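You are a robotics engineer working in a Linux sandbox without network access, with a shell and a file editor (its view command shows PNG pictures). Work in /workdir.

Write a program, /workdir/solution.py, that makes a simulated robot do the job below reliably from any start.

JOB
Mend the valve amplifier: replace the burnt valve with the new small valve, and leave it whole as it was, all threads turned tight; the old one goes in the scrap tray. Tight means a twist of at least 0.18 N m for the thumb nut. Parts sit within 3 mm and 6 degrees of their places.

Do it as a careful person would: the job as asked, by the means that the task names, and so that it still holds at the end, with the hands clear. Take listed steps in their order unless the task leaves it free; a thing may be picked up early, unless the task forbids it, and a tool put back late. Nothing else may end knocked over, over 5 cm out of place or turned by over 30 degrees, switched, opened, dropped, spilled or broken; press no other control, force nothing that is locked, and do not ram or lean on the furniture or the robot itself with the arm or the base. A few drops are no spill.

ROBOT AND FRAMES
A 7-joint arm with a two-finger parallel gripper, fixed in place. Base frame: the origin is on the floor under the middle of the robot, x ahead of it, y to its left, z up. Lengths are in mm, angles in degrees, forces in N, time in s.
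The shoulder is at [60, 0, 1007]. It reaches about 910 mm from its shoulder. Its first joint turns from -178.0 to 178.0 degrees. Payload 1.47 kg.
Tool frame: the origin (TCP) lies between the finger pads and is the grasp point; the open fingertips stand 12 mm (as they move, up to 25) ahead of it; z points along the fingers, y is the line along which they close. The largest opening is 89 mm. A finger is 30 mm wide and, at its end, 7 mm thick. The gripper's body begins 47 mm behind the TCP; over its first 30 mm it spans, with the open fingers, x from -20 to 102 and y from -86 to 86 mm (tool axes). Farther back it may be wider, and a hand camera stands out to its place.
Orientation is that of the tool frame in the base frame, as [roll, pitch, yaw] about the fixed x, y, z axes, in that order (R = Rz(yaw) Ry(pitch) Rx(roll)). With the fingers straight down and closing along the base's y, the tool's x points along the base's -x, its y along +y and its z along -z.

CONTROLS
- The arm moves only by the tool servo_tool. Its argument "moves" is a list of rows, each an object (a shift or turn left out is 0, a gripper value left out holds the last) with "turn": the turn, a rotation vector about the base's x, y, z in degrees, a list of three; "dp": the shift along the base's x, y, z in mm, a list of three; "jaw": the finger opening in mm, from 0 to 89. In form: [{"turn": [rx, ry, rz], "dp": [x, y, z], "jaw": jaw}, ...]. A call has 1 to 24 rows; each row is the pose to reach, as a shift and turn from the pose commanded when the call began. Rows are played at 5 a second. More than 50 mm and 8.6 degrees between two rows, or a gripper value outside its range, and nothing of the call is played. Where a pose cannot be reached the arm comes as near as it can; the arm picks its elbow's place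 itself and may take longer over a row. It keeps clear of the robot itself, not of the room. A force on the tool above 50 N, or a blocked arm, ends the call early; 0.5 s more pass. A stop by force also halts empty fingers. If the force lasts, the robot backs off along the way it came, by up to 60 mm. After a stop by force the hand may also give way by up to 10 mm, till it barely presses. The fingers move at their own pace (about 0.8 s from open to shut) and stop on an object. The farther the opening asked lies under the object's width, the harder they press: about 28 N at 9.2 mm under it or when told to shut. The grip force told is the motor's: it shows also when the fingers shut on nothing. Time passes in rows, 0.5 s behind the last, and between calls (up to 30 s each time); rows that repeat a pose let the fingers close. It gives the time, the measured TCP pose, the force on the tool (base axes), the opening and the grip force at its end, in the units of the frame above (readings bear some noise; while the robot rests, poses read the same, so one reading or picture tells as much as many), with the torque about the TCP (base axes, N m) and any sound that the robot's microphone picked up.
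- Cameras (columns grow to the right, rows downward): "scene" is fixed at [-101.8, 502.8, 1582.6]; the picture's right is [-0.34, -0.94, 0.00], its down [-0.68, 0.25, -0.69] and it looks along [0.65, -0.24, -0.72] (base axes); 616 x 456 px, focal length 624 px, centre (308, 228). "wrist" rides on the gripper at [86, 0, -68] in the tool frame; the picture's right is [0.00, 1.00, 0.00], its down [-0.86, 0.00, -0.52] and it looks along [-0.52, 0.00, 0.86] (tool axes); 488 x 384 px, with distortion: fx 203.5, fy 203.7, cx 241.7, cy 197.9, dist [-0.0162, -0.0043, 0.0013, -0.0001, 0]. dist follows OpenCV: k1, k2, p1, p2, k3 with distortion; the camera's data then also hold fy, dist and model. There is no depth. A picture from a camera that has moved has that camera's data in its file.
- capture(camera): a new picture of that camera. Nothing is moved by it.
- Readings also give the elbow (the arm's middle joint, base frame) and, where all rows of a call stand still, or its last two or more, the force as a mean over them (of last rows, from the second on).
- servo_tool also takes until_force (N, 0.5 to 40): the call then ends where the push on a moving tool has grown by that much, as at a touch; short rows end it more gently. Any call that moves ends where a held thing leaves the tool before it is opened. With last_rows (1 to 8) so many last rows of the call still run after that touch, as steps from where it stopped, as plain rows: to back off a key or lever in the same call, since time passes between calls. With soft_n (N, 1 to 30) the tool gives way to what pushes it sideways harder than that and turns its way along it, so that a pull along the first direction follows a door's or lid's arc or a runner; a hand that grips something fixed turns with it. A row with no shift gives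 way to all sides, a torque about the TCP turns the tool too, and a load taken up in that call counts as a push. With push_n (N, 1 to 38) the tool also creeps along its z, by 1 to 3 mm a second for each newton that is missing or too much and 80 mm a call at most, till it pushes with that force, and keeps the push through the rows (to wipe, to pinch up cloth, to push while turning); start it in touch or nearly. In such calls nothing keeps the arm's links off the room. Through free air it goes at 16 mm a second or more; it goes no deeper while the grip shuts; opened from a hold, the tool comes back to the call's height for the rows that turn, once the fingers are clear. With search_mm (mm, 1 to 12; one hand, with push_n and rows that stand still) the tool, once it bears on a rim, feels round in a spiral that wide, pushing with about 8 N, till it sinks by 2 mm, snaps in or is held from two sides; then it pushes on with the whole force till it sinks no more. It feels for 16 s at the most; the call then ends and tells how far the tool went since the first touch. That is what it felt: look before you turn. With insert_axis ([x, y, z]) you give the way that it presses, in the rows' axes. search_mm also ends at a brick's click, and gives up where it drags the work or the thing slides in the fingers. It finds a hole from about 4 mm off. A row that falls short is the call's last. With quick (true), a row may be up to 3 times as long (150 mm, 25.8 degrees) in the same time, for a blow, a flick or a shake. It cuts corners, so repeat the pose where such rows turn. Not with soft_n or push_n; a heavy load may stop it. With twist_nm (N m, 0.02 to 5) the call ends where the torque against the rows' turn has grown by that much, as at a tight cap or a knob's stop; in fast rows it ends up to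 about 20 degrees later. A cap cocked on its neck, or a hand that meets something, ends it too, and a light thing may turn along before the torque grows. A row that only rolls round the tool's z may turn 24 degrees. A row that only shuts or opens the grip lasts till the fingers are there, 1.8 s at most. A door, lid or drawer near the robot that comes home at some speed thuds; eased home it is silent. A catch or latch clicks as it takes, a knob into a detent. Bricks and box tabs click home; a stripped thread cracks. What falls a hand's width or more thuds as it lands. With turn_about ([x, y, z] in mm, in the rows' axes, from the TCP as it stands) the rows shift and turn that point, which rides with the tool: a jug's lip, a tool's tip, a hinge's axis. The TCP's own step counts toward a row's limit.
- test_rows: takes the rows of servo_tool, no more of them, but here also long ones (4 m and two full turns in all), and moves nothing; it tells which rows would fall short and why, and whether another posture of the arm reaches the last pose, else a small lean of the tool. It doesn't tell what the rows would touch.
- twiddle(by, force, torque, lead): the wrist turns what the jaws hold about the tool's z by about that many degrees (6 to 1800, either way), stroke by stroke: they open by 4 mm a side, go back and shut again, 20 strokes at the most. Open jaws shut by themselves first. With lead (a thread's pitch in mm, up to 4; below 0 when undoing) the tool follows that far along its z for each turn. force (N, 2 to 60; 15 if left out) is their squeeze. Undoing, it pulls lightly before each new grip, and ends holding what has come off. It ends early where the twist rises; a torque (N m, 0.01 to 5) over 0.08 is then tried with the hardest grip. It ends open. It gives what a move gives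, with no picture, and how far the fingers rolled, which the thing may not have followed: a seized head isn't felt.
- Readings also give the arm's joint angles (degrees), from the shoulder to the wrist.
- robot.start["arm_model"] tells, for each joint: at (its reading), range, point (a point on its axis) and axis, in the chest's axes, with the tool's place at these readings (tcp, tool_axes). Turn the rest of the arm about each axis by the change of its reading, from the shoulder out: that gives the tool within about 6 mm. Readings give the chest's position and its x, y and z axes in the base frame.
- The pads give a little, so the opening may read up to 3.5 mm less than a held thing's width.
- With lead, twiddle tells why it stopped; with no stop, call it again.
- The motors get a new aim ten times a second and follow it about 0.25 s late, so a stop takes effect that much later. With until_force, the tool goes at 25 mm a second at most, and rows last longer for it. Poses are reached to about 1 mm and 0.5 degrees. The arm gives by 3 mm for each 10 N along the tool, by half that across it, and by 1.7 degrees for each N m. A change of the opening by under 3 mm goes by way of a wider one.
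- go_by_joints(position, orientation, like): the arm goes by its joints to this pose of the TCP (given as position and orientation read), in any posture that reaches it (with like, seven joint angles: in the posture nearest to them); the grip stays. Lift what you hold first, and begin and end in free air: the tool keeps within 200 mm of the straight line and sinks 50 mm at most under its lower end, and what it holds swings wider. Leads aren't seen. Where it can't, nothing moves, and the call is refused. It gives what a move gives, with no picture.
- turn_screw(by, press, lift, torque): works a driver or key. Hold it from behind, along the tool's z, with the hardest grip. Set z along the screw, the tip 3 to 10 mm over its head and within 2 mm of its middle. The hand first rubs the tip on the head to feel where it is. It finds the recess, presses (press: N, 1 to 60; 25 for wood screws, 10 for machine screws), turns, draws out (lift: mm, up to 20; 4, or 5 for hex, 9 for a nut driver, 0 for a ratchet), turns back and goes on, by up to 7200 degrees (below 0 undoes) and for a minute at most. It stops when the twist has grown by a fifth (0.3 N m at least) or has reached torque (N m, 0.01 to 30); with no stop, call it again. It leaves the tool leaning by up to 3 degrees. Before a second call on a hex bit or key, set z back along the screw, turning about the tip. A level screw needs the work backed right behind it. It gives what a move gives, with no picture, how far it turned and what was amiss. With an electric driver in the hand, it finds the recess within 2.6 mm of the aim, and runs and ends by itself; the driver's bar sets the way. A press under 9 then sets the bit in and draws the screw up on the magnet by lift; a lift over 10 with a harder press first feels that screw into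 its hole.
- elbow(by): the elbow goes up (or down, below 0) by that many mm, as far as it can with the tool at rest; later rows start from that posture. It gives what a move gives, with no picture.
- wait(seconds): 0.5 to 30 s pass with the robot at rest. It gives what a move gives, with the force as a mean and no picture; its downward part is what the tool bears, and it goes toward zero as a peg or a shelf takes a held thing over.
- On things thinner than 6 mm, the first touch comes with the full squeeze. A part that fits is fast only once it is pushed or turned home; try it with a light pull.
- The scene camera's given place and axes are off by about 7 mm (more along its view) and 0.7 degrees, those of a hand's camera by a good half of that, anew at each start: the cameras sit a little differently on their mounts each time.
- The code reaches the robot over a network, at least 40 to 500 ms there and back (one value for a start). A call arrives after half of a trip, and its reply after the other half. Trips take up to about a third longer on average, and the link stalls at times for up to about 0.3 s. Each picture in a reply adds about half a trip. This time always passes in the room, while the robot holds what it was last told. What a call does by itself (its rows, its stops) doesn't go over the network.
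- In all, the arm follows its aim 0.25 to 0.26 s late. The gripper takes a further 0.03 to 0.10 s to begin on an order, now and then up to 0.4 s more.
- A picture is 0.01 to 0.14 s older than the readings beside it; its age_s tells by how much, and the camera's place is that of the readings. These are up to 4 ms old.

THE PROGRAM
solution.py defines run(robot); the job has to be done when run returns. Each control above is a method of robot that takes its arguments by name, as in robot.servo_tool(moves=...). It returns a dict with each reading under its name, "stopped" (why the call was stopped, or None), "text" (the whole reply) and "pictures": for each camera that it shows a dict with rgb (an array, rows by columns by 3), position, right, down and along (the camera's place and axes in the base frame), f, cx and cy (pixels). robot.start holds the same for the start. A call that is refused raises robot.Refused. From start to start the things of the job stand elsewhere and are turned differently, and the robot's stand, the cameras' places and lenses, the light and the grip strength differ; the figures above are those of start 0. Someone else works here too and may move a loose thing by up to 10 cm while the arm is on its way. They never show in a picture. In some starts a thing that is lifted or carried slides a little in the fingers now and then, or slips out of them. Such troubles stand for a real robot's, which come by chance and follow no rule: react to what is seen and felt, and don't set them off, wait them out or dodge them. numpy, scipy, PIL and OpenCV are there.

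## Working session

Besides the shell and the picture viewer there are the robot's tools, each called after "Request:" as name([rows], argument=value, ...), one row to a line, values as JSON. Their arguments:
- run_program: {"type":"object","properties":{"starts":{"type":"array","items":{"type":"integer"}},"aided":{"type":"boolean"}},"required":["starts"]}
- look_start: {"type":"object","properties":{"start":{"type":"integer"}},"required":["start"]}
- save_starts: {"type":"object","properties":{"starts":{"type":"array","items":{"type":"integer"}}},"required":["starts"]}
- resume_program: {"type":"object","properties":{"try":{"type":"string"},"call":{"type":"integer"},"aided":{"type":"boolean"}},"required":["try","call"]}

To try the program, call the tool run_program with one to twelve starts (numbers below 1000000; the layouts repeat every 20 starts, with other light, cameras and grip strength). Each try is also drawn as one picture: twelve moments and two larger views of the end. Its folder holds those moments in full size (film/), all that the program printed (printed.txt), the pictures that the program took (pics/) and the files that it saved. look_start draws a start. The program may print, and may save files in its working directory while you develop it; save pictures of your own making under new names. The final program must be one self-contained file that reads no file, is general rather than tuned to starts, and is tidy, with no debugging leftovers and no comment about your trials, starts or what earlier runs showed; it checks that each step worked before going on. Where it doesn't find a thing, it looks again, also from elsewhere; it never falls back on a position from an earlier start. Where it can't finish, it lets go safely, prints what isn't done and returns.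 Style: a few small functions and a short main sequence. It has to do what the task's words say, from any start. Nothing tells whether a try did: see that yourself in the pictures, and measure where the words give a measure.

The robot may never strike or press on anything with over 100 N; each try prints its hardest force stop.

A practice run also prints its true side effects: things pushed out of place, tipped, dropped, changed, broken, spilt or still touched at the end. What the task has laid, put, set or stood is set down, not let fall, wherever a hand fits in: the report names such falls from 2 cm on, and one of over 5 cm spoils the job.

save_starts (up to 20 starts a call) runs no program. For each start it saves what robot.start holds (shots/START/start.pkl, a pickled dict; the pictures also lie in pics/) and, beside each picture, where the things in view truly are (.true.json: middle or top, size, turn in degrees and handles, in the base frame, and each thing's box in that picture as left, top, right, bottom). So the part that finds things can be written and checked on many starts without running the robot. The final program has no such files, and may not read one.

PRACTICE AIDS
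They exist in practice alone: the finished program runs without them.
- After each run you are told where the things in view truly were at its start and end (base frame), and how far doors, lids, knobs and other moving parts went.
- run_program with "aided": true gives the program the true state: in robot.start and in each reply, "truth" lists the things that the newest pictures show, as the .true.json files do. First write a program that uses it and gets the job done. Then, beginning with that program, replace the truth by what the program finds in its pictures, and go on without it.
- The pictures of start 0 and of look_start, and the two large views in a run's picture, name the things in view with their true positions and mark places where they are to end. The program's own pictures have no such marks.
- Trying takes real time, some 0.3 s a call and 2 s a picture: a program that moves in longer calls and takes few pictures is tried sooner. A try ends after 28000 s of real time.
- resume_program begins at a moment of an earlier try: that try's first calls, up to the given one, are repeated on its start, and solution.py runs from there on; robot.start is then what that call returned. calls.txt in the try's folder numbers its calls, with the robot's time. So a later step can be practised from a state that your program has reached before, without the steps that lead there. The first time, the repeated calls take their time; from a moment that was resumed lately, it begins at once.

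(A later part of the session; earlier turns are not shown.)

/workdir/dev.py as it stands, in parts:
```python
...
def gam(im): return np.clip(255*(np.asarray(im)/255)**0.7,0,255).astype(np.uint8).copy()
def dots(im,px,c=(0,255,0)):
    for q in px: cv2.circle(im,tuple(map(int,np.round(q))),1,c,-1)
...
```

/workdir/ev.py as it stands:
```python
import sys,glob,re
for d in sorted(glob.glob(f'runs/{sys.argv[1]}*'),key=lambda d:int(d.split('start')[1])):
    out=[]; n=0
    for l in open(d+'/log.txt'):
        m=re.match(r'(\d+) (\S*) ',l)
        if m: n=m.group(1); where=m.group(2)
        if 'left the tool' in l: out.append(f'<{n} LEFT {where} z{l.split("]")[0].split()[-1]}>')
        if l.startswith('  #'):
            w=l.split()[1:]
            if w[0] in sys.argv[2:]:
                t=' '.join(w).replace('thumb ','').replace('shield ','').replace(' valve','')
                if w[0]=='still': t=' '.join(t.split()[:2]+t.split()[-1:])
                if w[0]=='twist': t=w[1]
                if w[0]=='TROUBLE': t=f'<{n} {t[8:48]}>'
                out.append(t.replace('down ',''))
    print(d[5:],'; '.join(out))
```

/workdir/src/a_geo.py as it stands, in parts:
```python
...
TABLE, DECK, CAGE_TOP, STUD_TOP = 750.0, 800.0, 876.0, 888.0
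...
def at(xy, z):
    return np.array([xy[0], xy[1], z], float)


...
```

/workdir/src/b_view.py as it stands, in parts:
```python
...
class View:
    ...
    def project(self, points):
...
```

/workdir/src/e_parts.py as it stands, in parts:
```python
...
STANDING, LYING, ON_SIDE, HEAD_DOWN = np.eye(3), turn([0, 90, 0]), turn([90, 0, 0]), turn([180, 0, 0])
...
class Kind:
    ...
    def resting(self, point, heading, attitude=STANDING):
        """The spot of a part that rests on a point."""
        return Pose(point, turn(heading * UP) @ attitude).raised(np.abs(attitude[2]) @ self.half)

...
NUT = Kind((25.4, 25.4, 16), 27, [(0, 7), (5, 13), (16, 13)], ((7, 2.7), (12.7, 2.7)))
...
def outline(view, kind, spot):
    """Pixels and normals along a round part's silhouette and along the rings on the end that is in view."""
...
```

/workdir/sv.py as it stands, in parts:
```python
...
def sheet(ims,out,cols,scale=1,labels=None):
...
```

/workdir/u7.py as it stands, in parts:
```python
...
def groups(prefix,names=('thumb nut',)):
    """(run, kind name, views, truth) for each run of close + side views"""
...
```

Request:
run_program(starts=[0,1,3,6,7,8,9,11,12,13,16,18], aided=true)

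```text
start 0: the program ran to its end; ended at 1127 s after 517 calls; force stops 0; side effects: none; picture: runs/032_start0/film.png
truly, at the start (base frame, mm): valve amplifier middle [506.0, 400.0, 819.0], turned -46.0 degrees; valve cage middle [485.0, 380.0, 838.0], turned -46.0 degrees; tall valve middle [485.0, 380.0, 838.0], turned -46.0 degrees; tall valve middle [513.0, 352.0, 838.0], turned -46.0 degrees; small valve middle [365.0, 520.0, 777.0], turned -57.0 degrees; shield can middle [458.0, 409.0, 833.0], turned -46.0 degrees; thumb nut middle [432.0, 435.0, 884.0], turned -46.0 degrees; thumb nut middle [538.0, 326.0, 884.0], turned -46.0 degrees; scrap top [749.0, 307.0, 754.0], turned -53.0 degrees
truly, at the end (base frame, mm): valve amplifier middle [505.0, 399.0, 819.0], turned -45.0 degrees; valve cage middle [486.0, 379.0, 838.0], turned -45.0 degrees; thumb nut middle [432.0, 434.0, 884.0], turned 155.0 degrees; thumb nut middle [539.0, 326.0, 884.0], turned 133.0 degrees; burnt valve middle [756.0, 308.0, 781.0], turned 159.0 degrees; scrap top [750.0, 307.0, 754.0], turned -53.0 degrees; scrap tray middle [750.0, 307.0, 764.0], turned -53.0 degrees; amplifier leaflet middle [625.0, 611.0, 883.0], turned -40.0 degrees; valve holder middle [416.0, 560.0, 762.0], turned -54.0 degrees; ink pad middle [944.0, 343.0, 758.0], turned -45.0 degrees
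truly, parts that move: white disc case lid turns from 0 (shut) to 170 (open) degrees: -0 at the start, -0 to -0 on the way, -0 at the end
Done.

start 1: the program ran to its end; ended at 1071 s after 530 calls; force stops 0; side effects: none; picture: runs/032_start1/film.png
truly, at the start (base frame, mm): valve amplifier middle [418.0, 350.0, 819.0], turned -52.0 degrees; valve cage middle [396.0, 333.0, 838.0], turned -52.0 degrees; small valve middle [519.0, 475.0, 777.0], turned 48.0 degrees; thumb nut middle [349.0, 392.0, 884.0], turned -52.0 degrees; thumb nut middle [443.0, 273.0, 884.0], turned -52.0 degrees; scrap top [572.0, 187.0, 754.0], turned -84.0 degrees; valve holder middle [454.0, 521.0, 762.0], turned -24.0 degrees; amplifier leaflet middle [603.0, 590.0, 883.0], turned -45.0 degrees
truly, at the end (base frame, mm): valve amplifier middle [415.0, 349.0, 819.0], turned -52.0 degrees; valve cage middle [394.0, 331.0, 838.0], turned -52.0 degrees; thumb nut middle [347.0, 392.0, 884.0], turned 154.0 degrees; thumb nut middle [439.0, 271.0, 884.0], turned 129.0 degrees; burnt valve middle [570.0, 188.0, 781.0], turned -160.0 degrees; scrap top [572.0, 187.0, 754.0], turned -84.0 degrees; scrap tray middle [572.0, 187.0, 764.0], turned -84.0 degrees; valve holder middle [454.0, 521.0, 762.0], turned -24.0 degrees; amplifier leaflet middle [603.0, 590.0, 883.0], turned -45.0 degrees
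truly, parts that move: black disc case lid turns from 0 (shut) to 170 (open) degrees: -0 at the start, -0 to -0 on the way, -0 at the end
Done.

start 3: the program ran to its end; ended at 1164 s after 599 calls; force stops 0; side effects: none; picture: runs/032_start3/film.png
truly, at the start (base frame, mm): valve amplifier middle [470.0, 401.0, 819.0], turned 7.0 degrees; valve cage middle [473.0, 373.0, 838.0], turned 7.0 degrees; tall valve middle [473.0, 373.0, 838.0], turned 7.0 degrees; tall valve middle [513.0, 378.0, 838.0], turned 7.0 degrees; small valve middle [351.0, 526.0, 777.0], turned -61.0 degrees; shield can middle [433.0, 368.0, 833.0], turned 7.0 degrees; thumb nut middle [398.0, 364.0, 884.0], turned 7.0 degrees; thumb nut middle [549.0, 382.0, 884.0], turned 7.0 degrees; scrap top [638.0, 226.0, 754.0], turned -64.0 degrees; scrap tray middle [638.0, 226.0, 764.0], turned -64.0 degrees
truly, at the end (base frame, mm): valve amplifier middle [470.0, 400.0, 819.0], turned 6.0 degrees; valve cage middle [472.0, 371.0, 838.0], turned 6.0 degrees; tall valve middle [473.0, 372.0, 838.0], turned 6.0 degrees; tall valve middle [513.0, 377.0, 838.0], turned 6.0 degrees; shield can middle [434.0, 368.0, 833.0], turned 3.0 degrees; thumb nut middle [398.0, 364.0, 884.0], turned -166.0 degrees; thumb nut middle [549.0, 381.0, 884.0], turned 137.0 degrees; burnt valve middle [637.0, 223.0, 781.0], turned 22.0 degrees; scrap top [638.0, 226.0, 754.0], turned -64.0 degrees; amplifier leaflet middle [638.0, 585.0, 883.0], turned -44.0 degrees; scrap tray middle [638.0, 226.0, 764.0], turned -64.0 degrees; valve holder middle [319.0, 627.0, 762.0], turned -13.0 degrees; ink pad middle [908.0, 378.0, 758.0], turned -45.0 degrees
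Trouble: the thumb nut is not between the fingers.
Done.

start 6: the program ran to its end; ended at 560 s after 289 calls; force stops 0; side effects: none; picture: runs/032_start6/film.png
truly, at the start (base frame, mm): valve amplifier middle [357.0, -460.0, 819.0], turned -136.0 degrees; valve cage middle [338.0, -440.0, 838.0], turned -136.0 degrees; tall valve middle [338.0, -440.0, 838.0], turned -136.0 degrees; tall valve middle [309.0, -468.0, 838.0], turned -136.0 degrees; small valve middle [592.0, -405.0, 760.0], turned -138.0 degrees; shield can middle [366.0, -412.0, 833.0], turned -136.0 degrees; thumb nut middle [392.0, -387.0, 884.0], turned -136.0 degrees; thumb nut middle [283.0, -493.0, 884.0], turned -136.0 degrees; scrap top [223.0, -711.0, 754.0], turned -164.0 degrees; valve holder middle [543.0, -347.0, 762.0], turned -137.0 degrees; orange patch lead middle [683.0, -20.0, 754.0]
truly, at the end (base frame, mm): valve amplifier middle [357.0, -460.0, 819.0], turned -136.0 degrees; valve cage middle [338.0, -440.0, 838.0], turned -136.0 degrees; small valve middle [495.0, -202.0, 777.0], turned 101.0 degrees; thumb nut middle [596.0, -216.0, 758.0], turned -7.0 degrees; thumb nut middle [184.0, -570.0, 758.0], turned -47.0 degrees; scrap top [223.0, -711.0, 754.0], turned -164.0 degrees; amplifier leaflet middle [568.0, -595.0, 883.0], turned -138.0 degrees; valve holder middle [543.0, -347.0, 762.0], turned -137.0 degrees; scrap tray middle [223.0, -711.0, 764.0], turned -164.0 degrees
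truly, parts that move: disc writer lid turns from 0 (shut) to 100 (open) degrees: -0 at the start, -0 to -0 on the way, -0 at the end; disc write button slides from 0 (shut) to 2 (open) mm: -0 at the start, -0 to -0 on the way, -0 at the end
Trouble: the arm fell short: out of reach.
Trouble: the cage is not where it was seen.
Trouble: the cage is not where it was seen.
Trouble: the cage is not where it was seen.
Trouble: the cage is not where it was seen.
Trouble: the cage is not where it was seen.
Trouble: the cage is not where it was seen.
Not done: take off the cage, take off the shield can, scrap the burnt valve, fit the new valve, fit the shield can, fit the cage, screw on the thumb nut, screw on the thumb nut.

start 7: the program ran to its end; ended at 1032 s after 496 calls; force stops 0; side effects: none; picture: runs/032_start7/film.png
truly, at the start (base frame, mm): valve amplifier middle [525.0, 406.0, 819.0], turned -34.0 degrees; valve cage middle [510.0, 382.0, 838.0], turned -34.0 degrees; tall valve middle [509.0, 382.0, 838.0], turned -34.0 degrees; tall valve middle [543.0, 360.0, 838.0], turned -34.0 degrees; small valve middle [413.0, 513.0, 777.0], turned 180.0 degrees; shield can middle [476.0, 404.0, 833.0], turned -34.0 degrees; thumb nut middle [446.0, 424.0, 884.0], turned -34.0 degrees; thumb nut middle [573.0, 340.0, 884.0], turned -34.0 degrees; scrap top [679.0, 205.0, 754.0], turned -61.0 degrees
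truly, at the end (base frame, mm): valve amplifier middle [524.0, 405.0, 819.0], turned -33.0 degrees; valve cage middle [509.0, 381.0, 838.0], turned -33.0 degrees; thumb nut middle [446.0, 423.0, 884.0], turned 159.0 degrees; thumb nut middle [573.0, 340.0, 884.0], turned 150.0 degrees; burnt valve middle [678.0, 204.0, 781.0], turned 18.0 degrees; scrap top [679.0, 205.0, 754.0], turned -61.0 degrees; amplifier leaflet middle [712.0, 532.0, 883.0], turned -47.0 degrees; scrap tray middle [679.0, 205.0, 764.0], turned -61.0 degrees; valve holder middle [416.0, 618.0, 762.0], turned -26.0 degrees; ink pad middle [944.0, 343.0, 758.0], turned -45.0 degrees
Done.

start 8: the program ran to its end; ended at 1104 s after 527 calls; force stops 0; side effects: none; picture: runs/032_start8/film.png
truly, at the start (base frame, mm): valve amplifier middle [230.0, 351.0, 819.0], turned -39.0 degrees; valve cage middle [212.0, 329.0, 838.0], turned -39.0 degrees; small valve middle [214.0, 630.0, 777.0], turned -54.0 degrees; thumb nut middle [153.0, 377.0, 884.0], turned -39.0 degrees; thumb nut middle [271.0, 282.0, 884.0], turned -39.0 degrees; scrap top [509.0, 266.0, 754.0], turned -74.0 degrees; scrap tray middle [509.0, 266.0, 764.0], turned -74.0 degrees
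truly, at the end (base frame, mm): valve amplifier middle [228.0, 350.0, 819.0], turned -38.0 degrees; valve cage middle [212.0, 327.0, 838.0], turned -39.0 degrees; thumb nut middle [151.0, 375.0, 884.0], turned 158.0 degrees; thumb nut middle [271.0, 281.0, 884.0], turned 157.0 degrees; burnt valve middle [506.0, 264.0, 781.0], turned -149.0 degrees; scrap top [509.0, 266.0, 754.0], turned -74.0 degrees; scrap tray middle [509.0, 266.0, 764.0], turned -74.0 degrees; valve holder middle [119.0, 483.0, 762.0], turned -41.0 degrees; amplifier leaflet middle [472.0, 576.0, 883.0], turned -46.0 degrees
truly, parts that move: disc write button slides from 0 (shut) to 2 (open) mm: -0 at the start, -0 to -0 on the way, -0 at the end; disc writer lid turns from 0 (shut) to 100 (open) degrees: -0 at the start, -0 to -0 on the way, -0 at the end; left charger spring contact slides from 0 (shut) to 4 (open) mm: -0 at the start, -0 to -0 on the way, -0 at the end
Done.

start 9: the program ran to its end; ended at 1258 s after 551 calls; force stops 0; side effects: none; picture: runs/032_start9/film.png
truly, at the start (base frame, mm): valve amplifier middle [438.0, 403.0, 819.0], turned -55.0 degrees; valve cage middle [415.0, 387.0, 838.0], turned -55.0 degrees; small valve middle [372.0, 530.0, 761.0], turned -57.0 degrees; shield can middle [393.0, 420.0, 833.0], turned -55.0 degrees; thumb nut middle [372.0, 449.0, 884.0], turned -55.0 degrees; thumb nut middle [458.0, 324.0, 884.0], turned -55.0 degrees; scrap top [604.0, 253.0, 754.0], turned -23.0 degrees; valve holder middle [291.0, 515.0, 762.0], turned -58.0 degrees; amplifier leaflet middle [542.0, 621.0, 883.0], turned -47.0 degrees
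truly, at the end (base frame, mm): valve amplifier middle [438.0, 402.0, 819.0], turned -55.0 degrees; valve cage middle [415.0, 385.0, 838.0], turned -55.0 degrees; thumb nut middle [371.0, 449.0, 884.0], turned 144.0 degrees; thumb nut middle [458.0, 324.0, 884.0], turned 112.0 degrees; burnt valve middle [602.0, 252.0, 781.0], turned -141.0 degrees; scrap top [604.0, 253.0, 754.0], turned -23.0 degrees; scrap tray middle [604.0, 253.0, 764.0], turned -23.0 degrees; valve holder middle [291.0, 515.0, 762.0], turned -58.0 degrees; amplifier leaflet middle [542.0, 621.0, 883.0], turned -47.0 degrees
truly, parts that move: disc write button slides from 0 (shut) to 2 (open) mm: -0 at the start, -0 to -0 on the way, -0 at the end
Done.

start 11: the program ran to its end; ended at 1239 s after 595 calls; force stops 0; side effects: none; picture: runs/032_start11/film.png
truly, at the start (base frame, mm): valve amplifier middle [207.0, 452.0, 819.0], turned -47.0 degrees; valve cage middle [187.0, 433.0, 838.0], turned -47.0 degrees; tall valve middle [187.0, 433.0, 838.0], turned -47.0 degrees; tall valve middle [215.0, 404.0, 838.0], turned -47.0 degrees; small valve middle [346.0, 581.0, 777.0], turned -86.0 degrees; shield can middle [160.0, 462.0, 833.0], turned -47.0 degrees; thumb nut middle [135.0, 488.0, 884.0], turned -47.0 degrees; thumb nut middle [239.0, 378.0, 884.0], turned -47.0 degrees; scrap top [625.0, 262.0, 754.0], turned -44.0 degrees; amplifier leaflet middle [533.0, 590.0, 883.0], turned -45.0 degrees; valve holder middle [281.0, 556.0, 762.0], turned -36.0 degrees
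truly, at the end (base frame, mm): 
truly, parts that move: disc write button slides from 0 (shut) to 2 (open) mm: -0 at the start, -0 to -0 on the way, -0 at the end; disc writer lid turns from 0 (shut) to 100 (open) degrees: -0 at the start, -0 to -0 on the way, -0 at the end
Trouble: the thumb nut slipped out of the fingers.
Trouble: the arm fell short: stopped in row 1: the held thing left the tool; the commanded pose is now the measured one.
Trouble: the thumb nut does not go home.
Trouble: the thumb nut does not go home.
Trouble: the thumb nut does not go home.
Trouble: the thumb nut slipped out of the fingers.
Trouble: the thumb nut does not go home.
Trouble: the thumb nut does not go home.
Not done: screw on the thumb nut, screw on the thumb nut.

start 12: the program ran to its end; ended at 1111 s after 547 calls; force stops 0; side effects: none; picture: runs/032_start12/film.png
truly, at the start (base frame, mm): valve amplifier middle [499.0, 490.0, 819.0], turned -12.0 degrees; valve cage middle [493.0, 462.0, 838.0], turned -12.0 degrees; tall valve middle [493.0, 462.0, 838.0], turned -12.0 degrees; tall valve middle [532.0, 454.0, 838.0], turned -12.0 degrees; small valve middle [411.0, 726.0, 777.0], turned 61.0 degrees; shield can middle [454.0, 471.0, 833.0], turned -12.0 degrees; thumb nut middle [419.0, 479.0, 884.0], turned -12.0 degrees; thumb nut middle [567.0, 446.0, 884.0], turned -12.0 degrees; scrap top [666.0, 319.0, 754.0], turned -40.0 degrees
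truly, at the end (base frame, mm): valve amplifier middle [499.0, 489.0, 819.0], turned -12.0 degrees; valve cage middle [494.0, 462.0, 838.0], turned -12.0 degrees; thumb nut middle [419.0, 478.0, 884.0], turned 124.0 degrees; thumb nut middle [567.0, 446.0, 884.0], turned -178.0 degrees; burnt valve middle [666.0, 318.0, 781.0], turned 28.0 degrees; scrap top [666.0, 319.0, 754.0], turned -40.0 degrees; scrap tray middle [666.0, 319.0, 764.0], turned -40.0 degrees; amplifier leaflet middle [639.0, 696.0, 883.0], turned -45.0 degrees; valve holder middle [317.0, 611.0, 762.0], turned -73.0 degrees; ink pad middle [908.0, 449.0, 758.0], turned -45.0 degrees
Done.

start 13: the program ran to its end; ended at 1087 s after 570 calls; force stops 0; side effects: none; picture: runs/032_start13/film.png
truly, at the start (base frame, mm): valve amplifier middle [535.0, 456.0, 819.0], turned -79.0 degrees; valve cage middle [508.0, 451.0, 838.0], turned -79.0 degrees; tall valve middle [508.0, 451.0, 838.0], turned -79.0 degrees; tall valve middle [516.0, 412.0, 838.0], turned -79.0 degrees; small valve middle [367.0, 699.0, 777.0], turned -123.0 degrees; shield can middle [500.0, 490.0, 833.0], turned -79.0 degrees; thumb nut middle [493.0, 526.0, 884.0], turned -79.0 degrees; thumb nut middle [523.0, 377.0, 884.0], turned -79.0 degrees; scrap top [692.0, 268.0, 754.0], turned -72.0 degrees
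truly, at the end (base frame, mm): valve amplifier middle [535.0, 457.0, 819.0], turned -79.0 degrees; valve cage middle [507.0, 450.0, 838.0], turned -79.0 degrees; tall valve middle [508.0, 451.0, 838.0], turned -79.0 degrees; tall valve middle [515.0, 412.0, 838.0], turned -79.0 degrees; shield can middle [500.0, 490.0, 833.0], turned -80.0 degrees; thumb nut middle [493.0, 526.0, 884.0], turned 36.0 degrees; thumb nut middle [523.0, 377.0, 884.0], turned 93.0 degrees; burnt valve middle [690.0, 268.0, 781.0], turned -157.0 degrees; scrap top [692.0, 268.0, 754.0], turned -72.0 degrees; scrap tray middle [692.0, 268.0, 764.0], turned -72.0 degrees; amplifier leaflet middle [728.0, 603.0, 883.0], turned -45.0 degrees; valve holder middle [336.0, 616.0, 762.0], turned -41.0 degrees
Done.

start 16: the program ran to its end; ended at 1038 s after 498 calls; force stops 0; side effects: none; picture: runs/032_start16/film.png
truly, at the start (base frame, mm): valve amplifier middle [372.0, 427.0, 819.0], turned -87.0 degrees; valve cage middle [344.0, 426.0, 838.0], turned -87.0 degrees; tall valve middle [344.0, 426.0, 838.0], turned -87.0 degrees; tall valve middle [347.0, 386.0, 838.0], turned -87.0 degrees; small valve middle [243.0, 667.0, 777.0], turned 75.0 degrees; shield can middle [342.0, 466.0, 833.0], turned -87.0 degrees; thumb nut middle [340.0, 501.0, 884.0], turned -87.0 degrees; thumb nut middle [349.0, 350.0, 884.0], turned -87.0 degrees; scrap top [543.0, 243.0, 754.0], turned -28.0 degrees; valve holder middle [239.0, 545.0, 762.0], turned -44.0 degrees
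truly, at the end (base frame, mm): valve amplifier middle [372.0, 427.0, 819.0], turned -87.0 degrees; valve cage middle [345.0, 426.0, 838.0], turned -87.0 degrees; shield can middle [342.0, 466.0, 833.0], turned -86.0 degrees; thumb nut middle [340.0, 502.0, 884.0], turned 97.0 degrees; thumb nut middle [349.0, 350.0, 884.0], turned 22.0 degrees; burnt valve middle [543.0, 244.0, 781.0], turned -153.0 degrees; scrap top [543.0, 243.0, 754.0], turned -28.0 degrees; scrap tray middle [543.0, 243.0, 764.0], turned -28.0 degrees; valve holder middle [239.0, 545.0, 762.0], turned -44.0 degrees; amplifier leaflet middle [559.0, 604.0, 883.0], turned -44.0 degrees
truly, parts that move: disc write button slides from 0 (shut) to 2 (open) mm: -0 at the start, -0 to -0 on the way, -0 at the end; black disc case lid turns from 0 (shut) to 170 (open) degrees: -0 at the start, -0 to -0 on the way, -0 at the end; white disc case lid turns from 0 (shut) to 170 (open) degrees: -0 at the start, -0 to -0 on the way, -0 at the end
Done.

start 18: the program ran to its end; ended at 1138 s after 526 calls; force stops 0; side effects: none; picture: runs/032_start18/film.png
truly, at the start (base frame, mm): valve amplifier middle [598.0, -24.0, 819.0], turned -85.0 degrees; valve cage middle [570.0, -27.0, 838.0], turned -85.0 degrees; small valve middle [713.0, 58.0, 777.0], turned -89.0 degrees; thumb nut middle [563.0, 49.0, 884.0], turned -85.0 degrees; thumb nut middle [577.0, -102.0, 884.0], turned -85.0 degrees; scrap top [584.0, -235.0, 754.0], turned -95.0 degrees; valve holder middle [667.0, 253.0, 762.0], turned -107.0 degrees
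truly, at the end (base frame, mm): valve amplifier middle [597.0, -23.0, 819.0], turned -84.0 degrees; valve cage middle [568.0, -25.0, 838.0], turned -85.0 degrees; shield can middle [565.0, 14.0, 833.0], turned -81.0 degrees; thumb nut middle [562.0, 49.0, 884.0], turned 110.0 degrees; thumb nut middle [576.0, -102.0, 884.0], turned 107.0 degrees; burnt valve middle [583.0, -235.0, 781.0], turned -15.0 degrees; scrap top [584.0, -235.0, 754.0], turned -95.0 degrees; scrap tray middle [584.0, -235.0, 764.0], turned -95.0 degrees; amplifier leaflet middle [844.0, 40.0, 883.0], turned -90.0 degrees; ink pad middle [860.0, -325.0, 758.0], turned -90.0 degrees; valve holder middle [667.0, 253.0, 762.0], turned -107.0 degrees
truly, parts that move: black disc case lid turns from 0 (shut) to 170 (open) degrees: -0 at the start, -0 to -0 on the way, -0 at the end
Trouble: the cage slipped out of the fingers.
Done.
```

```bash
cd /workdir; grep -n TROUBLE runs/032_start6/log.txt | head -3; n=$(grep -n TROUBLE runs/032_start6/log.txt | head -1 | cut -d: -f1); sed -n "$((n-14)),$((n+22))p" runs/032_start6/log.txt | cut -c1-260
```

```text
86:  # TROUBLE the arm fell short: out of reach
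300:  # TROUBLE the cage is not where it was seen
311:  # TROUBLE the cage is not where it was seen
61 make_ready>upright_grasp>park>set_down>lower>carry>lift t139 [508.5 -222.7 798.4] F[-0.40 1.20 -0.60] T0.0 w20.6 J[-146 -73 112 85 21 85 112] 
62 make_ready>upright_grasp>park>set_down>lower>carry>glide t141 [508.7 -222.3 828.4] F[0.00 0.10 0.50] T0.01 w20.6 J[-146 -70 110 85 19 86 111] 
63 make_ready>upright_grasp>park>set_down>lower>carry t146 [513.2 -211.7 844.3] F[0.50 -1.00 -0.10] T-0.02 w20.6 J[-175 -61 124 66 35 110 -20] 
64 make_ready>upright_grasp>park>set_down>lower>carry t147 [512.4 -209.1 841.4] F[0.30 0.90 0.60] T-0.01 w20.6 J[-175 -63 123 63 35 113 -22] 
65 make_ready>upright_grasp>park>set_down>lower>glide t149 [511.4 -208.5 817.7] F[0.10 -0.10 0.30] T-0.03 w20.6 J[-174 -65 123 65 37 110 -22] 
66 make_ready>upright_grasp>park>set_down>lower>settle t150 [511.8 -210.0 816.9] F[-0.10 0.10 0.40] T0.01 w20.6 J[-175 -65 123 65 37 110 -22] 
67 make_ready>upright_grasp>park>set_down>lower>settle t151 [513.1 -210.4 817.4] F[0.60 -0.70 -0.70] T-0.02 w20.6 J[-175 -65 123 64 37 110 -22] 
68 make_ready>upright_grasp>park>set_down>lower>lift t155 [514.5 -210.0 793.7] F[0.40 0.20 -0.10] T-0.02 w20.6 J[-175 -67 124 64 38 108 -22] stopped in row 19: the force on the tool changed by as much as was asked; the commanded pose now lies on the row's line
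  # down new valve [1.73 -0.43 0.16]
69 make_ready>upright_grasp>park>set_down>let_go>rest t156 [514.4 -209.9 793.7] F[-0.05 -0.08 -0.03] T0.0 w20.6 J[-175 -67 124 64 38 108 -22] 
70 make_ready>upright_grasp>park>set_down>let_go>lift t157 [513.6 -210.0 793.6] F[-0.40 -0.90 0.10] T0.01 w20.6 J[-174 -67 124 65 38 108 -22] 
71 make_ready>upright_grasp>park>set_down>let_go>release>set_jaw>rest t158 [513.6 -210.0 793.6] F[-0.23 -0.18 -0.03] T0.03 w40.4 J[-174 -67 124 65 38 108 -22] 
72 make_ready>upright_grasp>park>set_down>let_go>glide t160 [513.9 -210.3 833.5] F[0.70 0.30 -0.10] T-0.02 w40.4 J[-174 -64 122 63 37 112 -22] 
73 make_ready>upright_grasp>plan_grasp>locate>inspect_round>close_views>look_from>travel>glide t161 [515.3 -211.1 933.3] F[-0.10 -1.10 0.10] T-0.01 w40.4 J[-175 -71 95 50 52 133 -30] out of reach, approached as far as the arm can: row 4 (row 4: joint 1 at its 
  # TROUBLE the arm fell short: out of reach
74 free_hand>glide t163 [513.3 -209.3 973.7] F[-0.20 0.00 -0.90] T0.02 w40.4 J[-174 -67 93 51 51 134 -30] 
75 make_ready>upright_grasp>plan_grasp>locate>inspect_round>close_views>look_from>travel>glide t166 [495.3 -203.4 924.2] F[-0.20 0.00 0.30] T-0.01 w88.4 J[-133 -71 76 112 67 95 -45] 
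76 make_ready>upright_grasp>plan_grasp>locate>inspect_round>close_views>look_from>look PIC 17 amplifier[357 -460 819 -136 0] cage[338 -440 838 -136 0] valve[495 -202 777 101 0] nut[392 -387 884 -136 0] nut[283 -493 884 -136 0] scrap[223 -711 754 -164 0] holder
77 make_ready>upright_grasp>plan_grasp>locate>inspect_round>close_views>look_from>travel>glide t167 [494.6 -201.4 975.9] F[-0.70 0.00 -0.30] T0.04 w88.4 J[-134 -68 71 108 63 99 -43] 
78 make_ready>upright_grasp>plan_grasp>locate>inspect_round>close_views>look_from>travel>glide t170 [496.7 -202.0 925.2] F[-0.40 0.50 0.30] T0.01 w88.4 J[-136 -79 71 112 73 102 22] 
79 make_ready>upright_grasp>plan_grasp>locate>inspect_round>close_views>look_from>look PIC 18 amplifier[357 -460 819 -136 0] cage[338 -440 838 -136 0] valve[495 -202 777 101 0] nut[392 -387 884 -136 0] nut[283 -493 884 -136 0] scrap[223 -711 754 -164 0] holder
  # inspect [495.4 -201.8 750.0] [495.7 -201.8 777.0] [0.00 0.00 1.00] 0.55
80 make_ready>upright_grasp>plan_grasp>locate>inspect_round>side_views>look_from>travel>glide t172 [496.5 -203.3 973.7] F[0.10 1.20 -0.40] T-0.05 w88.4 J[-138 -76 67 107 69 106 23] 
81 make_ready>upright_grasp>plan_grasp>locate>inspect_round>side_views>look_from>travel>glide t177 [496.5 -200.1 975.8] F[-0.60 0.90 -0.10] T-0.01 w88.4 J[-130 -56 77 109 54 89 -119] 
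82 make_ready>upright_grasp>plan_grasp>locate>inspect_round>side_views>look_from>travel>glide t179 [493.5 -204.6 866.6] F[0.80 -1.10 -0.50] T-0.01 w88.4 J[-131 -60 88 118 62 77 -132] 
83 make_ready>upright_grasp>plan_grasp>locate>inspect_round>side_views>look_from>look PIC 19 amplifier[357 -460 819 -136 0] cage[338 -440 838 -136 0] valve[495 -202 777 101 0] nut[392 -387 884 -136 0] nut[283 -493 884 -136 0] scrap[223 -711 754 -164 0] holder[
84 make_ready>upright_grasp>plan_grasp>locate>inspect_round>side_views>look_from>travel>glide t181 [495.2 -204.1 974.9] F[0.70 0.80 -0.40] T-0.02 w88.4 J[-130 -54 77 109 53 88 -128] 
85 make_ready>upright_grasp>plan_grasp>locate>inspect_round>side_views>look_from>travel>glide t186 [495.1 -201.9 975.8] F[0.10 0.00 0.90] T0.02 w88.4 J[-137 -75 67 107 68 105 15] 
86 make_ready>upright_grasp>plan_grasp>locate>inspect_round>side_views>look_from>travel>glide t189 [494.4 -200.0 865.8] F[0.30 -0.70 -0.90] T0.02 w88.4 J[-134 -86 76 117 80 100 41] 
87 make_ready>upright_grasp>plan_grasp>locate>inspect_round>side_views>look_from>look PIC 20 amplifier[357 -460 819 -136 0] cage[338 -440 838 -136 0] valve[495 -202 777 101 0] nut[392 -387 884 -136 0] nut[283 -493 884 -136 0] scrap[223 -711 754 -164 0] holder[
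  # closer [495.9 -202.0 777.0] [0.00 0.00 1.00] 0.53 4
88 take_off>plan_grasp>check_amp>look_from>travel>glide t191 [494.8 -202.6 976.0] F[0.60 0.50 0.70] T-0.02 w88.4 J[-139 -78 65 107 70 108 42] 
89 take_off>plan_grasp>check_amp>look_from>travel>glide t194 [277.0 -376.2 974.8] F[0.10 0.10 -0.20] T0.01 w88.4 J[-147 -65 62 135 71 80 -64] 
90 take_off>plan_grasp>check_amp>look_from>look PIC 21 amplifier[357 -460 819 -136 0] cage[338 -440 838 -136 0] valve[495 -202 777 101 0] nut[392 -387 884 -136 0] nut[283 -493 884 -136 0] scrap[223 -711 754 -164 0] holder[543 -347 762 -137 0] leaflet[568 -595 
  # amp [-0.03 0.00 0.00] 0.04 1.00
  # grasp thumb nut [392.8 -387.3 903.0] -119.0 -1.00 45.4 True
91 take_off>take>close_on>travel>glide t199 [392.6 -384.6 974.6] F[0.60 -0.60 -0.40] T0.07 w44.9 J[-166 -75 69 101 71 106 75] 
```

```bash
cd /workdir && python3 ev.py 032_start11 grasp park down TROUBLE inspect closer searched | cut -d';' -f22-; python3 ev.py 032_start3 grasp park down TROUBLE inspect closer searched | tr ';' '\n' | grep -B6 -A6 "<"; python3 ev.py 032_start18 grasp park down TROUBLE cage hold searched | tr ';' '\n' | grep -B4 -A12 "<"
```

```text
 park [121.9 620.8 782.5] [-180.0 -150.0] [0.00 0.00 1.00]; can [0.27 0.15 0.30]; grasp burnt [159.8 461.8 851.0] 56.2 -1.00 41.0 True; burnt [-1.30 0.80 0.20]; inspect [346.1 579.9 750.0] [345.9 579.9 777.0] [0.00 0.00 1.00] 0.52; closer [345.9 579.9 777.0] [0.00 0.00 1.00] 0.54 4; grasp new [345.9 579.9 796.0] 116.2 -1.00 41.0 True; new [-0.46 0.56 -0.80]; inspect [121.9 620.8 750.0] [122.4 620.8 782.5] [0.00 0.00 1.00] 0.53; closer [123.4 621.0 782.5] [0.00 0.00 1.00] 0.48 4; grasp can [123.4 621.0 804.0] 5.83 -1.00 48.0 True; can [-0.20 0.23 0.20]; grasp cage [445.6 265.6 811.9] 40.3 -1.00 70.0 True; cage [0.41 0.25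 1.07]; inspect [37.0 592.6 750.0] [37.8 593.4 758.0] [0.00 0.00 1.00] 0.64; closer [37.0 592.6 758.0] [0.00 0.00 1.00] 0.47 4; grasp nut [37.0 592.6 777.0] -2.22 -1.00 45.4 True; nut [0.23 0.52 -6.40]; <405 the nut does not go home>; park [51.1 578.5 758.0] [-200.0 -230.0] [0.00 0.00 1.00]; nut [-0.17 -0.46 -0.40]; inspect [51.1 578.5 750.0] [52.6 577.7 758.0] [0.00 0.00 1.00] 0.63; closer [53.9 577.0 758.0] [0.00 0.00 1.00] 0.45 4; grasp nut [53.9 577.0 777.0] -0.61 -1.00 45.4 True; nut [0.08 0.34 -5.90]; <443 the nut does not go home>; park [51.1 578.5 758.0] [-200.0 -230.0] [0.00 0.00 1.00]; nut [-0.94 1.11 0.10]; inspect [51.1 578.5 750.0] [50.9 580.2 758.0] [0.00 0.00 1.00] 0.66; closer [51.9 580.0 758.0] [0.00 0.00 1.00] 0.51 4; grasp nut [51.9 580.0 777.0] -0.80 -1.00 45.4 True; nut [0.29 0.79 -7.00]; <479 the nut does not go home>; park [51.1 578.5 758.0] [-200.0 -230.0] [0.00 0.00 1.00]; nut [-0.57 1.41 -1.10]; inspect [51.1 578.5 750.0] [50.4 578.7 758.0] [0.00 0.00 1.00] 0.65; closer [49.6 578.5 758.0] [0.00 0.00 1.00] 0.48 4; grasp nut [49.6 578.5 777.0] -1.03 -1.00 45.4 True; <511 LEFT screw_on>press_home>lower>carry>glide z825.2>; <511 the nut slipped out of the fingers>; inspect [48.4 577.5 750.0] [28.6 578.2 758.0] [0.00 0.00 1.00] 0.62; inspect [28.6 578.2 750.0] [28.6 578.0 758.0] [0.00 0.00 1.00] 0.67; closer [29.4 577.8 758.0] [0.00 0.00 1.00] 0.53 4; grasp nut [29.4 577.8 777.0] -3.03 -1.00 45.4 True; nut [0.15 0.68 -6.40]; <544 the nut does not go home>; park [51.1 578.5 758.0] [-200.0 -230.0] [0.00 0.00 1.00]; nut [-0.21 -0.26 -0.30]; inspect [51.1 578.5 750.0] [50.6 580.0 758.0] [0.00 0.00 1.00] 0.65; closer [49.9 579.2 758.0] [0.00 0.00 1.00] 0.47 4; grasp nut [49.9 579.2 777.0] -1.00 -1.00 45.4 True; nut [-0.08 0.44 -5.90]; <583 the nut does not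 go home>; park [51.1 578.5 758.0] [-200.0 -230.0] [0.00 0.00 1.00]; nut [0.96 0.48 0.20]
 closer [249.9 518.2 758.0] [0.00 0.00 1.00] 0.48 4
 grasp nut [249.9 518.2 777.0] 5.12 -1.00 45.4 True
 nut [-1.51 -0.65 0.30]
 inspect [490.1 249.4 750.0] [490.6 249.1 758.0] [0.00 0.00 1.00] 0.67
 closer [491.1 249.4 758.0] [0.00 0.00 1.00] 0.56 4
 grasp nut [491.1 249.4 777.0] -0.05 -1.00 45.4 True
 <459 the nut is not between the fingers>
 inspect [491.1 249.4 750.0] [510.6 271.1 762.7] [0.36 0.93 0.00] 0.12
 inspect [521.7 292.0 750.0] [520.9 290.5 758.0] [0.00 0.00 1.00] 0.68
 closer [521.2 290.5 758.0] [0.00 0.00 1.00] 0.48 4
 grasp nut [521.2 290.5 781.2] 57.8 -0.87 45.4 False
 park [490.1 249.4 758.0] [120.0 -250.0] [0.00 0.00 1.00]
 nut [0.56 -0.29 0.45]
 can [0.26 0.46 0.30]
 cage [550.4 395.8 788.0] [551.4 395.5 787.8] 19.2 [0.01 -0.00 1.00] 1.00
 grasp cage [551.1 395.5 811.8] -19.7 -1.00 70.0 True
 hold [-0.06 -0.60 24.4] [0.29 -0.27 -0.20] 1.00
 <325 LEFT fit>press_home>lower>carry z861.5>
 <325 the cage slipped out of the fingers>
 cage [556.6 282.3 861.5] [551.7 370.1 787.7] 13.2 [0.00 0.01 1.00] 1.00
 cage [551.7 370.1 787.7] [552.5 369.4 787.8] 13.1 [0.01 -0.00 1.00] 1.00
 grasp cage [552.2 369.4 811.8] -23.8 -1.00 70.0 True
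 hold [0.10 -0.97 24.3] [0.25 -0.57 0.16] 1.00
 hold [1.05 -0.01 23.3] [0.26 -0.53 -0.18] 0.94
 hold [0.43 0.15 24.0] [0.15 0.01 -0.09] 1.00
 cage [-0.62 0.20 0.22]
 grasp nut [552.2 175.6 777.0] -4.63 -1.00 45.4 True
 nut [0.48 -0.82 0.50]
 grasp nut [530.7 276.4 777.0] -0.42 -1.00 45.4 True
 nut [0.23 -0.23 0.10]
```

```bash
cd /workdir && sed -n "288,302p" runs/032_start6/log.txt | cut -c1-200; n=$(grep -n TROUBLE runs/032_start11/log.txt | head -1 | cut -d: -f1); grep -n "TROUBLE\|# amp\|LEFT" runs/032_start11/log.txt | head -24 | cut -c1-100; n=$(grep -n "does not go home" runs/032_start11/log.txt | head -1 | cut -d: -f1); sed -n "$((n-9)),$((n))p" runs/032_start11/log.txt | cut -c1-200
```

```text
245 take_off>park>set_down>let_go>release>set_jaw>rest t461 [183.7 -569.0 777.7] F[-0.21 0.17 -0.12] T-0.01 w45.4 J[-107 41 34 99 -30 49 19] 
246 take_off>park>set_down>let_go>glide t462 [183.9 -568.8 818.2] F[0.00 -0.60 0.50] T0.0 w45.4 J[-108 37 36 98 -26 53 17] 
247 take_off>plan_grasp>check_amp>look_from>travel>glide t464 [184.6 -568.5 976.3] F[-0.20 0.10 -1.00] T0.06 w45.4 J[-109 26 40 86 -18 73 11] 
248 take_off>plan_grasp>check_amp>look_from>travel>glide t466 [274.3 -376.2 972.1] F[0.20 0.60 -0.20] T0.01 w88.8 J[-106 -26 41 140 34 44 -41] 
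249 take_off>plan_grasp>check_amp>look_from>look PIC 23 amplifier[357 -460 819 -136 0] cage[338 -440 838 -136 0] valve[495 -202 777 101 0] nut[596 -216 758 -7 0] nut[184 -570 758 -47 0] scrap[223 -711
  # amp [0.18 0.23 0.00] -0.01 1.00
  # grasp cage [338.4 -440.2 862.0] -78.2 -1.00 70.0 True
250 take_off>take>close_on>travel>glide t470 [340.0 -439.5 975.3] F[-0.50 0.20 -0.30] T-0.01 w69.8 J[-172 -28 102 102 29 72 57] 
251 take_off>take>close_on>glide t476 [336.4 -442.3 863.0] F[-0.10 -0.20 0.70] T0.02 w69.8 J[-175 -44 104 110 48 65 45] 
252 take_off>take>close_on>settle t476 [338.9 -440.1 861.6] F[-0.30 0.60 -0.10] T0.0 w69.8 J[-175 -45 104 110 48 65 45] 
253 take_off>take>close_on>hold_by_label>look PIC 24 amplifier[357 -460 819 -136 0] cage[338 -440 838 -136 0] valve[495 -202 777 101 0] nut[596 -216 758 -7 0] nut[184 -570 758 -47 0] scrap[223 -711 75
  # hold [0.78 0.10 23.4] [0.32 0.34 0.19] 0.41
  # TROUBLE the cage is not where it was seen
254 free_hand>glide t479 [339.1 -440.1 975.7] F[-0.30 -0.20 -0.50] T0.06 w69.8 J[-170 -38 94 101 39 78 50] 
255 take_off>plan_grasp>check_amp>look_from>travel>glide t483 [275.4 -375.7 974.0] F[-0.10 0.60 -0.70] T0.0 w88.7 J[-112 -28 45 140 39 46 -44] 
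41:  # amp [-0.09 -0.27 0.00] -0.05 1.00
123:  # TROUBLE the thumb nut slipped out of the fingers
125:  # TROUBLE the arm fell short: stopped in row 1: the held thing left the tool; the commanded po
169:  # amp [-0.36 0.39 0.00] 0.30 1.00
267:  # amp [0.36 -0.12 0.00] 0.08 1.00
295:  # amp [-0.23 0.09 0.00] -0.06 1.00
318:  # amp [0.20 0.01 0.00] -0.10 1.00
343:  # amp [0.03 -0.32 0.00] -0.00 1.00
379:  # amp [-0.25 0.01 0.00] 0.09 1.00
416:  # amp [0.01 -0.22 0.00] 0.03 1.00
452:  # amp [-0.00 0.31 0.00] -0.04 1.00
481:  # TROUBLE the thumb nut does not go home
497:  # amp [0.36 0.25 0.00] 0.00 1.00
527:  # TROUBLE the thumb nut does not go home
543:  # amp [-0.47 -0.69 0.00] -0.02 1.00
571:  # TROUBLE the thumb nut does not go home
587:  # amp [-0.04 0.32 0.00] 0.04 1.00
610:  # TROUBLE the thumb nut slipped out of the fingers
614:  # amp [-0.27 0.04 0.00] -0.12 1.00
650:  # TROUBLE the thumb nut does not go home
666:  # amp [0.71 0.11 0.00] 0.03 1.00
697:  # TROUBLE the thumb nut does not go home
398 screw_on>press_home>take>close_on>settle t790 [37.4 593.4 777.9] F[-0.10 0.00 0.60] T0.0 w45.4 J[-55 -45 140 95 35 52 -18] 
399 screw_on>press_home>take>close_on>settle t791 [38.4 593.0 776.5] F[0.80 -0.50 0.70] T0.03 w45.4 J[-55 -45 140 96 35 51 -19] 
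400 screw_on>press_home>take>close_on>grip>set_jaw>rest t792 [38.4 592.9 776.6] F[-0.10 -0.07 -0.06] T0.01 w25.7 J[-55 -45 140 96 35 51 -19] 
401 screw_on>press_home>lower>carry>lift t795 [38.2 593.2 795.2] F[-0.20 0.10 -0.30] T-0.01 w25.7 J[-54 -43 139 95 34 53 -19] 
402 screw_on>press_home>lower>carry>glide t797 [38.9 593.2 826.7] F[-0.10 0.10 0.00] T0.0 w25.7 J[-53 -40 136 94 32 57 -18] 
403 screw_on>press_home>lower>carry t801 [133.9 486.9 934.8] F[-0.10 0.10 -1.20] T-0.02 w25.7 J[-57 -8 137 115 6 59 -123] 
404 screw_on>press_home>lower>glide t802 [134.7 487.2 933.0] F[-1.10 1.20 0.10] T0.0 w25.7 J[-58 -8 137 115 6 59 -124] 
405 screw_on>press_home>lower>lift t808 [134.8 487.9 902.6] F[0.80 0.00 0.70] T0.02 w25.7 J[-62 -10 142 117 8 54 -125] stopped in row 24: the force on the tool changed by as much as was asked; the com
  # down thumb nut [0.23 0.52 -6.40]
  # TROUBLE the thumb nut does not go home
```

View /workdir/runs/032_start11/film.png

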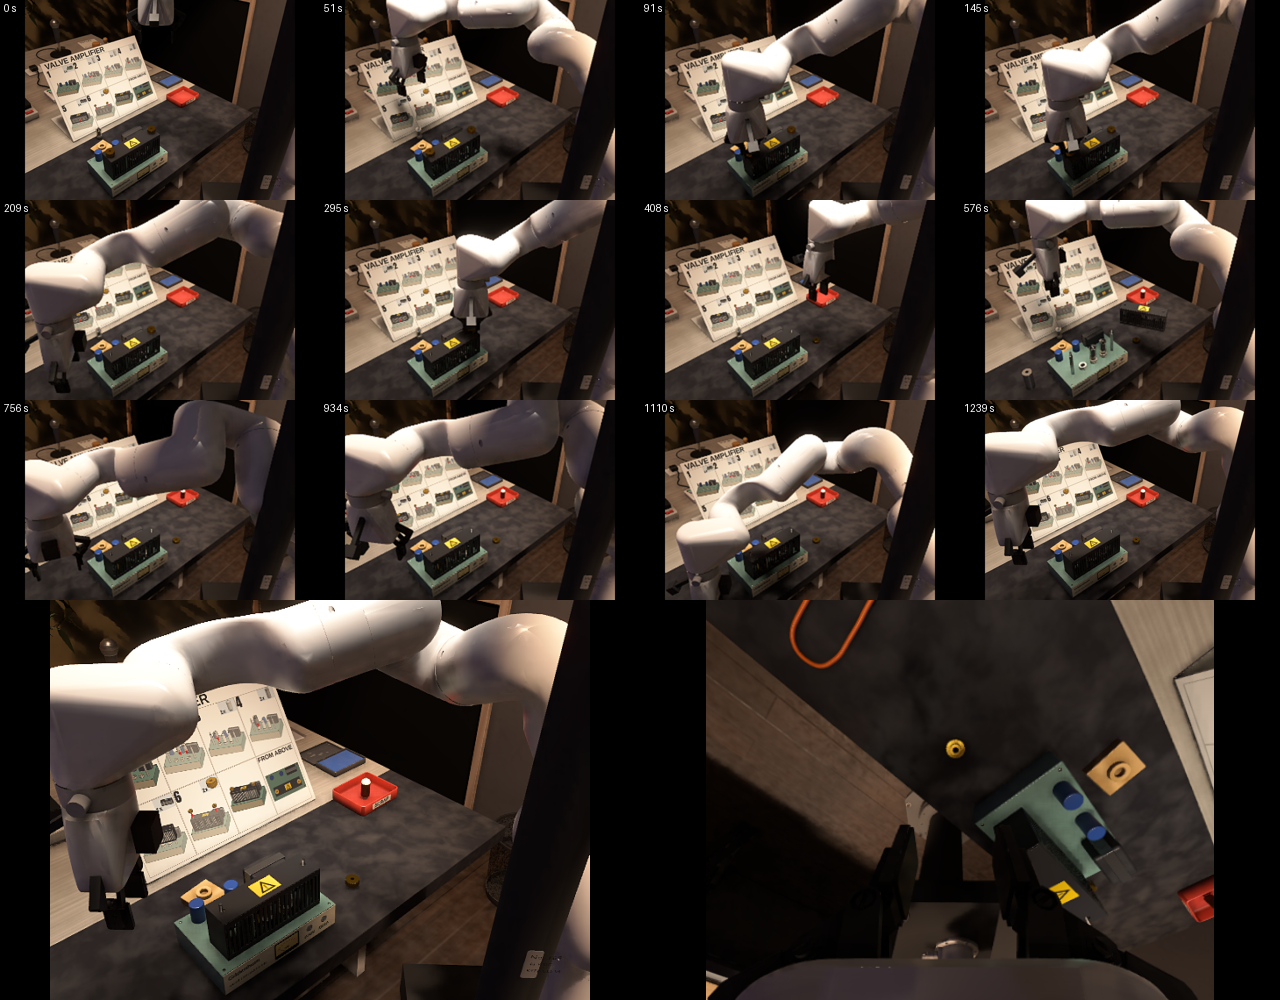

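```bash
cd /workdir && sed -n "118,150p" runs/032_start11/log.txt | sed 's/ J\[[^]]*\]//; s/amplifier\[.*nut\[/../' | cut -c1-170 | grep -v "travel>glide"; cat > u8.py <<'EOF'
from u7 import *
ims=[]
G=[g for g in groups('032_start11')]
for r,vs,t in G[:5]:
    s=NUT.resting(at(t['centre'],TABLE),0,HEAD_DOWN); print(r,t)
    for v in vs:
        uv=v.project(s.position).round(); px,_=outline(v,NUT,s)
        for k in (0,1):
            c=cv2.resize(cv2.getRectSubPix(gam(v.rgb),(41,41),tuple(map(float,uv))),None,fx=5,fy=5,interpolation=cv2.INTER_NEAREST)
            if k: dots(c,(px-uv+20)*5+2,(255,0,0))
            ims.append(c)
sheet(ims,'view/a.png',8)
EOF
python3 u8.py
```

```text
  # pull -1.84 2.50
  # park [51.1 578.5 758.0] [-200.0 -230.0] [0.00 0.00 1.00]
103 take_off>park>set_down>lower>carry>lift t188 [136.0 487.8 931.8] F[-0.20 -0.50 -0.70] T-0.01 w26.0 
104 take_off>park>set_down>lower>carry>glide t189 [134.8 487.8 935.2] F[-0.20 -0.50 -0.70] T0.01 w26.0 
105 take_off>park>set_down>lower>carry t193 [51.9 577.8 826.0] F[-0.40 0.60 -0.90] T0.02 w14.5 
  # TROUBLE the thumb nut slipped out of the fingers
106 free_hand>glide t194 [51.7 577.7 826.1] F[-0.40 0.00 -0.30] T-0.01 w14.5 stopped in row 1: the held thing left the tool; the commanded pose is now the measured one
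  # TROUBLE the arm fell short: stopped in row 1: the held thing left the tool; the commanded pose is now the measured one
107 free_hand>glide t197 [51.5 577.6 975.8] F[0.90 -1.00 0.30] T-0.03 w14.5 
109 take_off>plan_grasp>locate>inspect_round>close_views>look_from>look PIC 15 ..239 378 884 -46 0] scrap[625 262 754 -44 0] lead[-85 718 754 0 0] holder[281 556 762 -36 
112 take_off>plan_grasp>locate>inspect_round>close_views>look_from>look PIC 16 ..239 378 884 -46 0] scrap[625 262 754 -44 0] plug[2 771 757 -45 90] lead[-85 718 754 0 0] 
  # inspect [51.9 577.8 750.0] [24.9 566.0 762.7] [-0.84 0.54 0.00] 0.47
115 take_off>plan_grasp>locate>inspect_round>close_views>look_from>look PIC 17 ..239 378 884 -46 0] scrap[625 262 754 -44 0] lead[-85 718 754 0 0] holder[281 556 762 -36 
118 take_off>plan_grasp>locate>inspect_round>close_views>look_from>look PIC 18 ..239 378 884 -46 0] scrap[625 262 754 -44 0] lead[-85 718 754 0 0] plug[2 771 757 -45 90] 
  # inspect [24.9 566.0 750.0] [20.4 568.5 758.0] [0.00 0.00 1.00] 0.65
122 take_off>plan_grasp>locate>inspect_round>side_views>look_from>look PIC 19 ..239 378 884 -46 0] scrap[625 262 754 -44 0] lead[-85 718 754 0 0] plug[2 771 757 -45 90] h
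126 take_off>plan_grasp>locate>inspect_round>side_views>look_from>look PIC 20 ..239 378 884 -46 0] scrap[625 262 754 -44 0] lead[-85 718 754 0 0] plug[2 771 757 -45 90] p
  # closer [21.1 568.3 758.0] [0.00 0.00 1.00] 0.51 4
  # grasp thumb nut [21.1 568.3 777.0] -3.91 -1.00 45.4 True
032_start11 {'name': 'thumb nut', 'centre': [20.0, 569.0, 758.0], 'size': [26.0, 26.0, 16.0], 'yaw': 109.0, 'tilt': 180, 'foot_top_z': [750.0, 766.0]}
032_start11 {'name': 'thumb nut', 'centre': [52.0, 578.0, 758.0], 'size': [26.0, 26.0, 16.0], 'yaw': 109.0, 'tilt': 180, 'foot_top_z': [750.0, 766.0]}
032_start11 {'name': 'thumb nut', 'centre': [50.0, 580.0, 758.0], 'size': [26.0, 26.0, 16.0], 'yaw': 108.0, 'tilt': 180, 'foot_top_z': [750.0, 766.0]}
032_start11 {'name': 'thumb nut', 'centre': [50.0, 579.0, 758.0], 'size': [26.0, 26.0, 16.0], 'yaw': 107.0, 'tilt': 180, 'foot_top_z': [750.0, 766.0]}
032_start11 {'name': 'thumb nut', 'centre': [28.0, 578.0, 758.0], 'size': [26.0, 26.0, 16.0], 'yaw': 105.0, 'tilt': 180, 'foot_top_z': [750.0, 766.0]}
```

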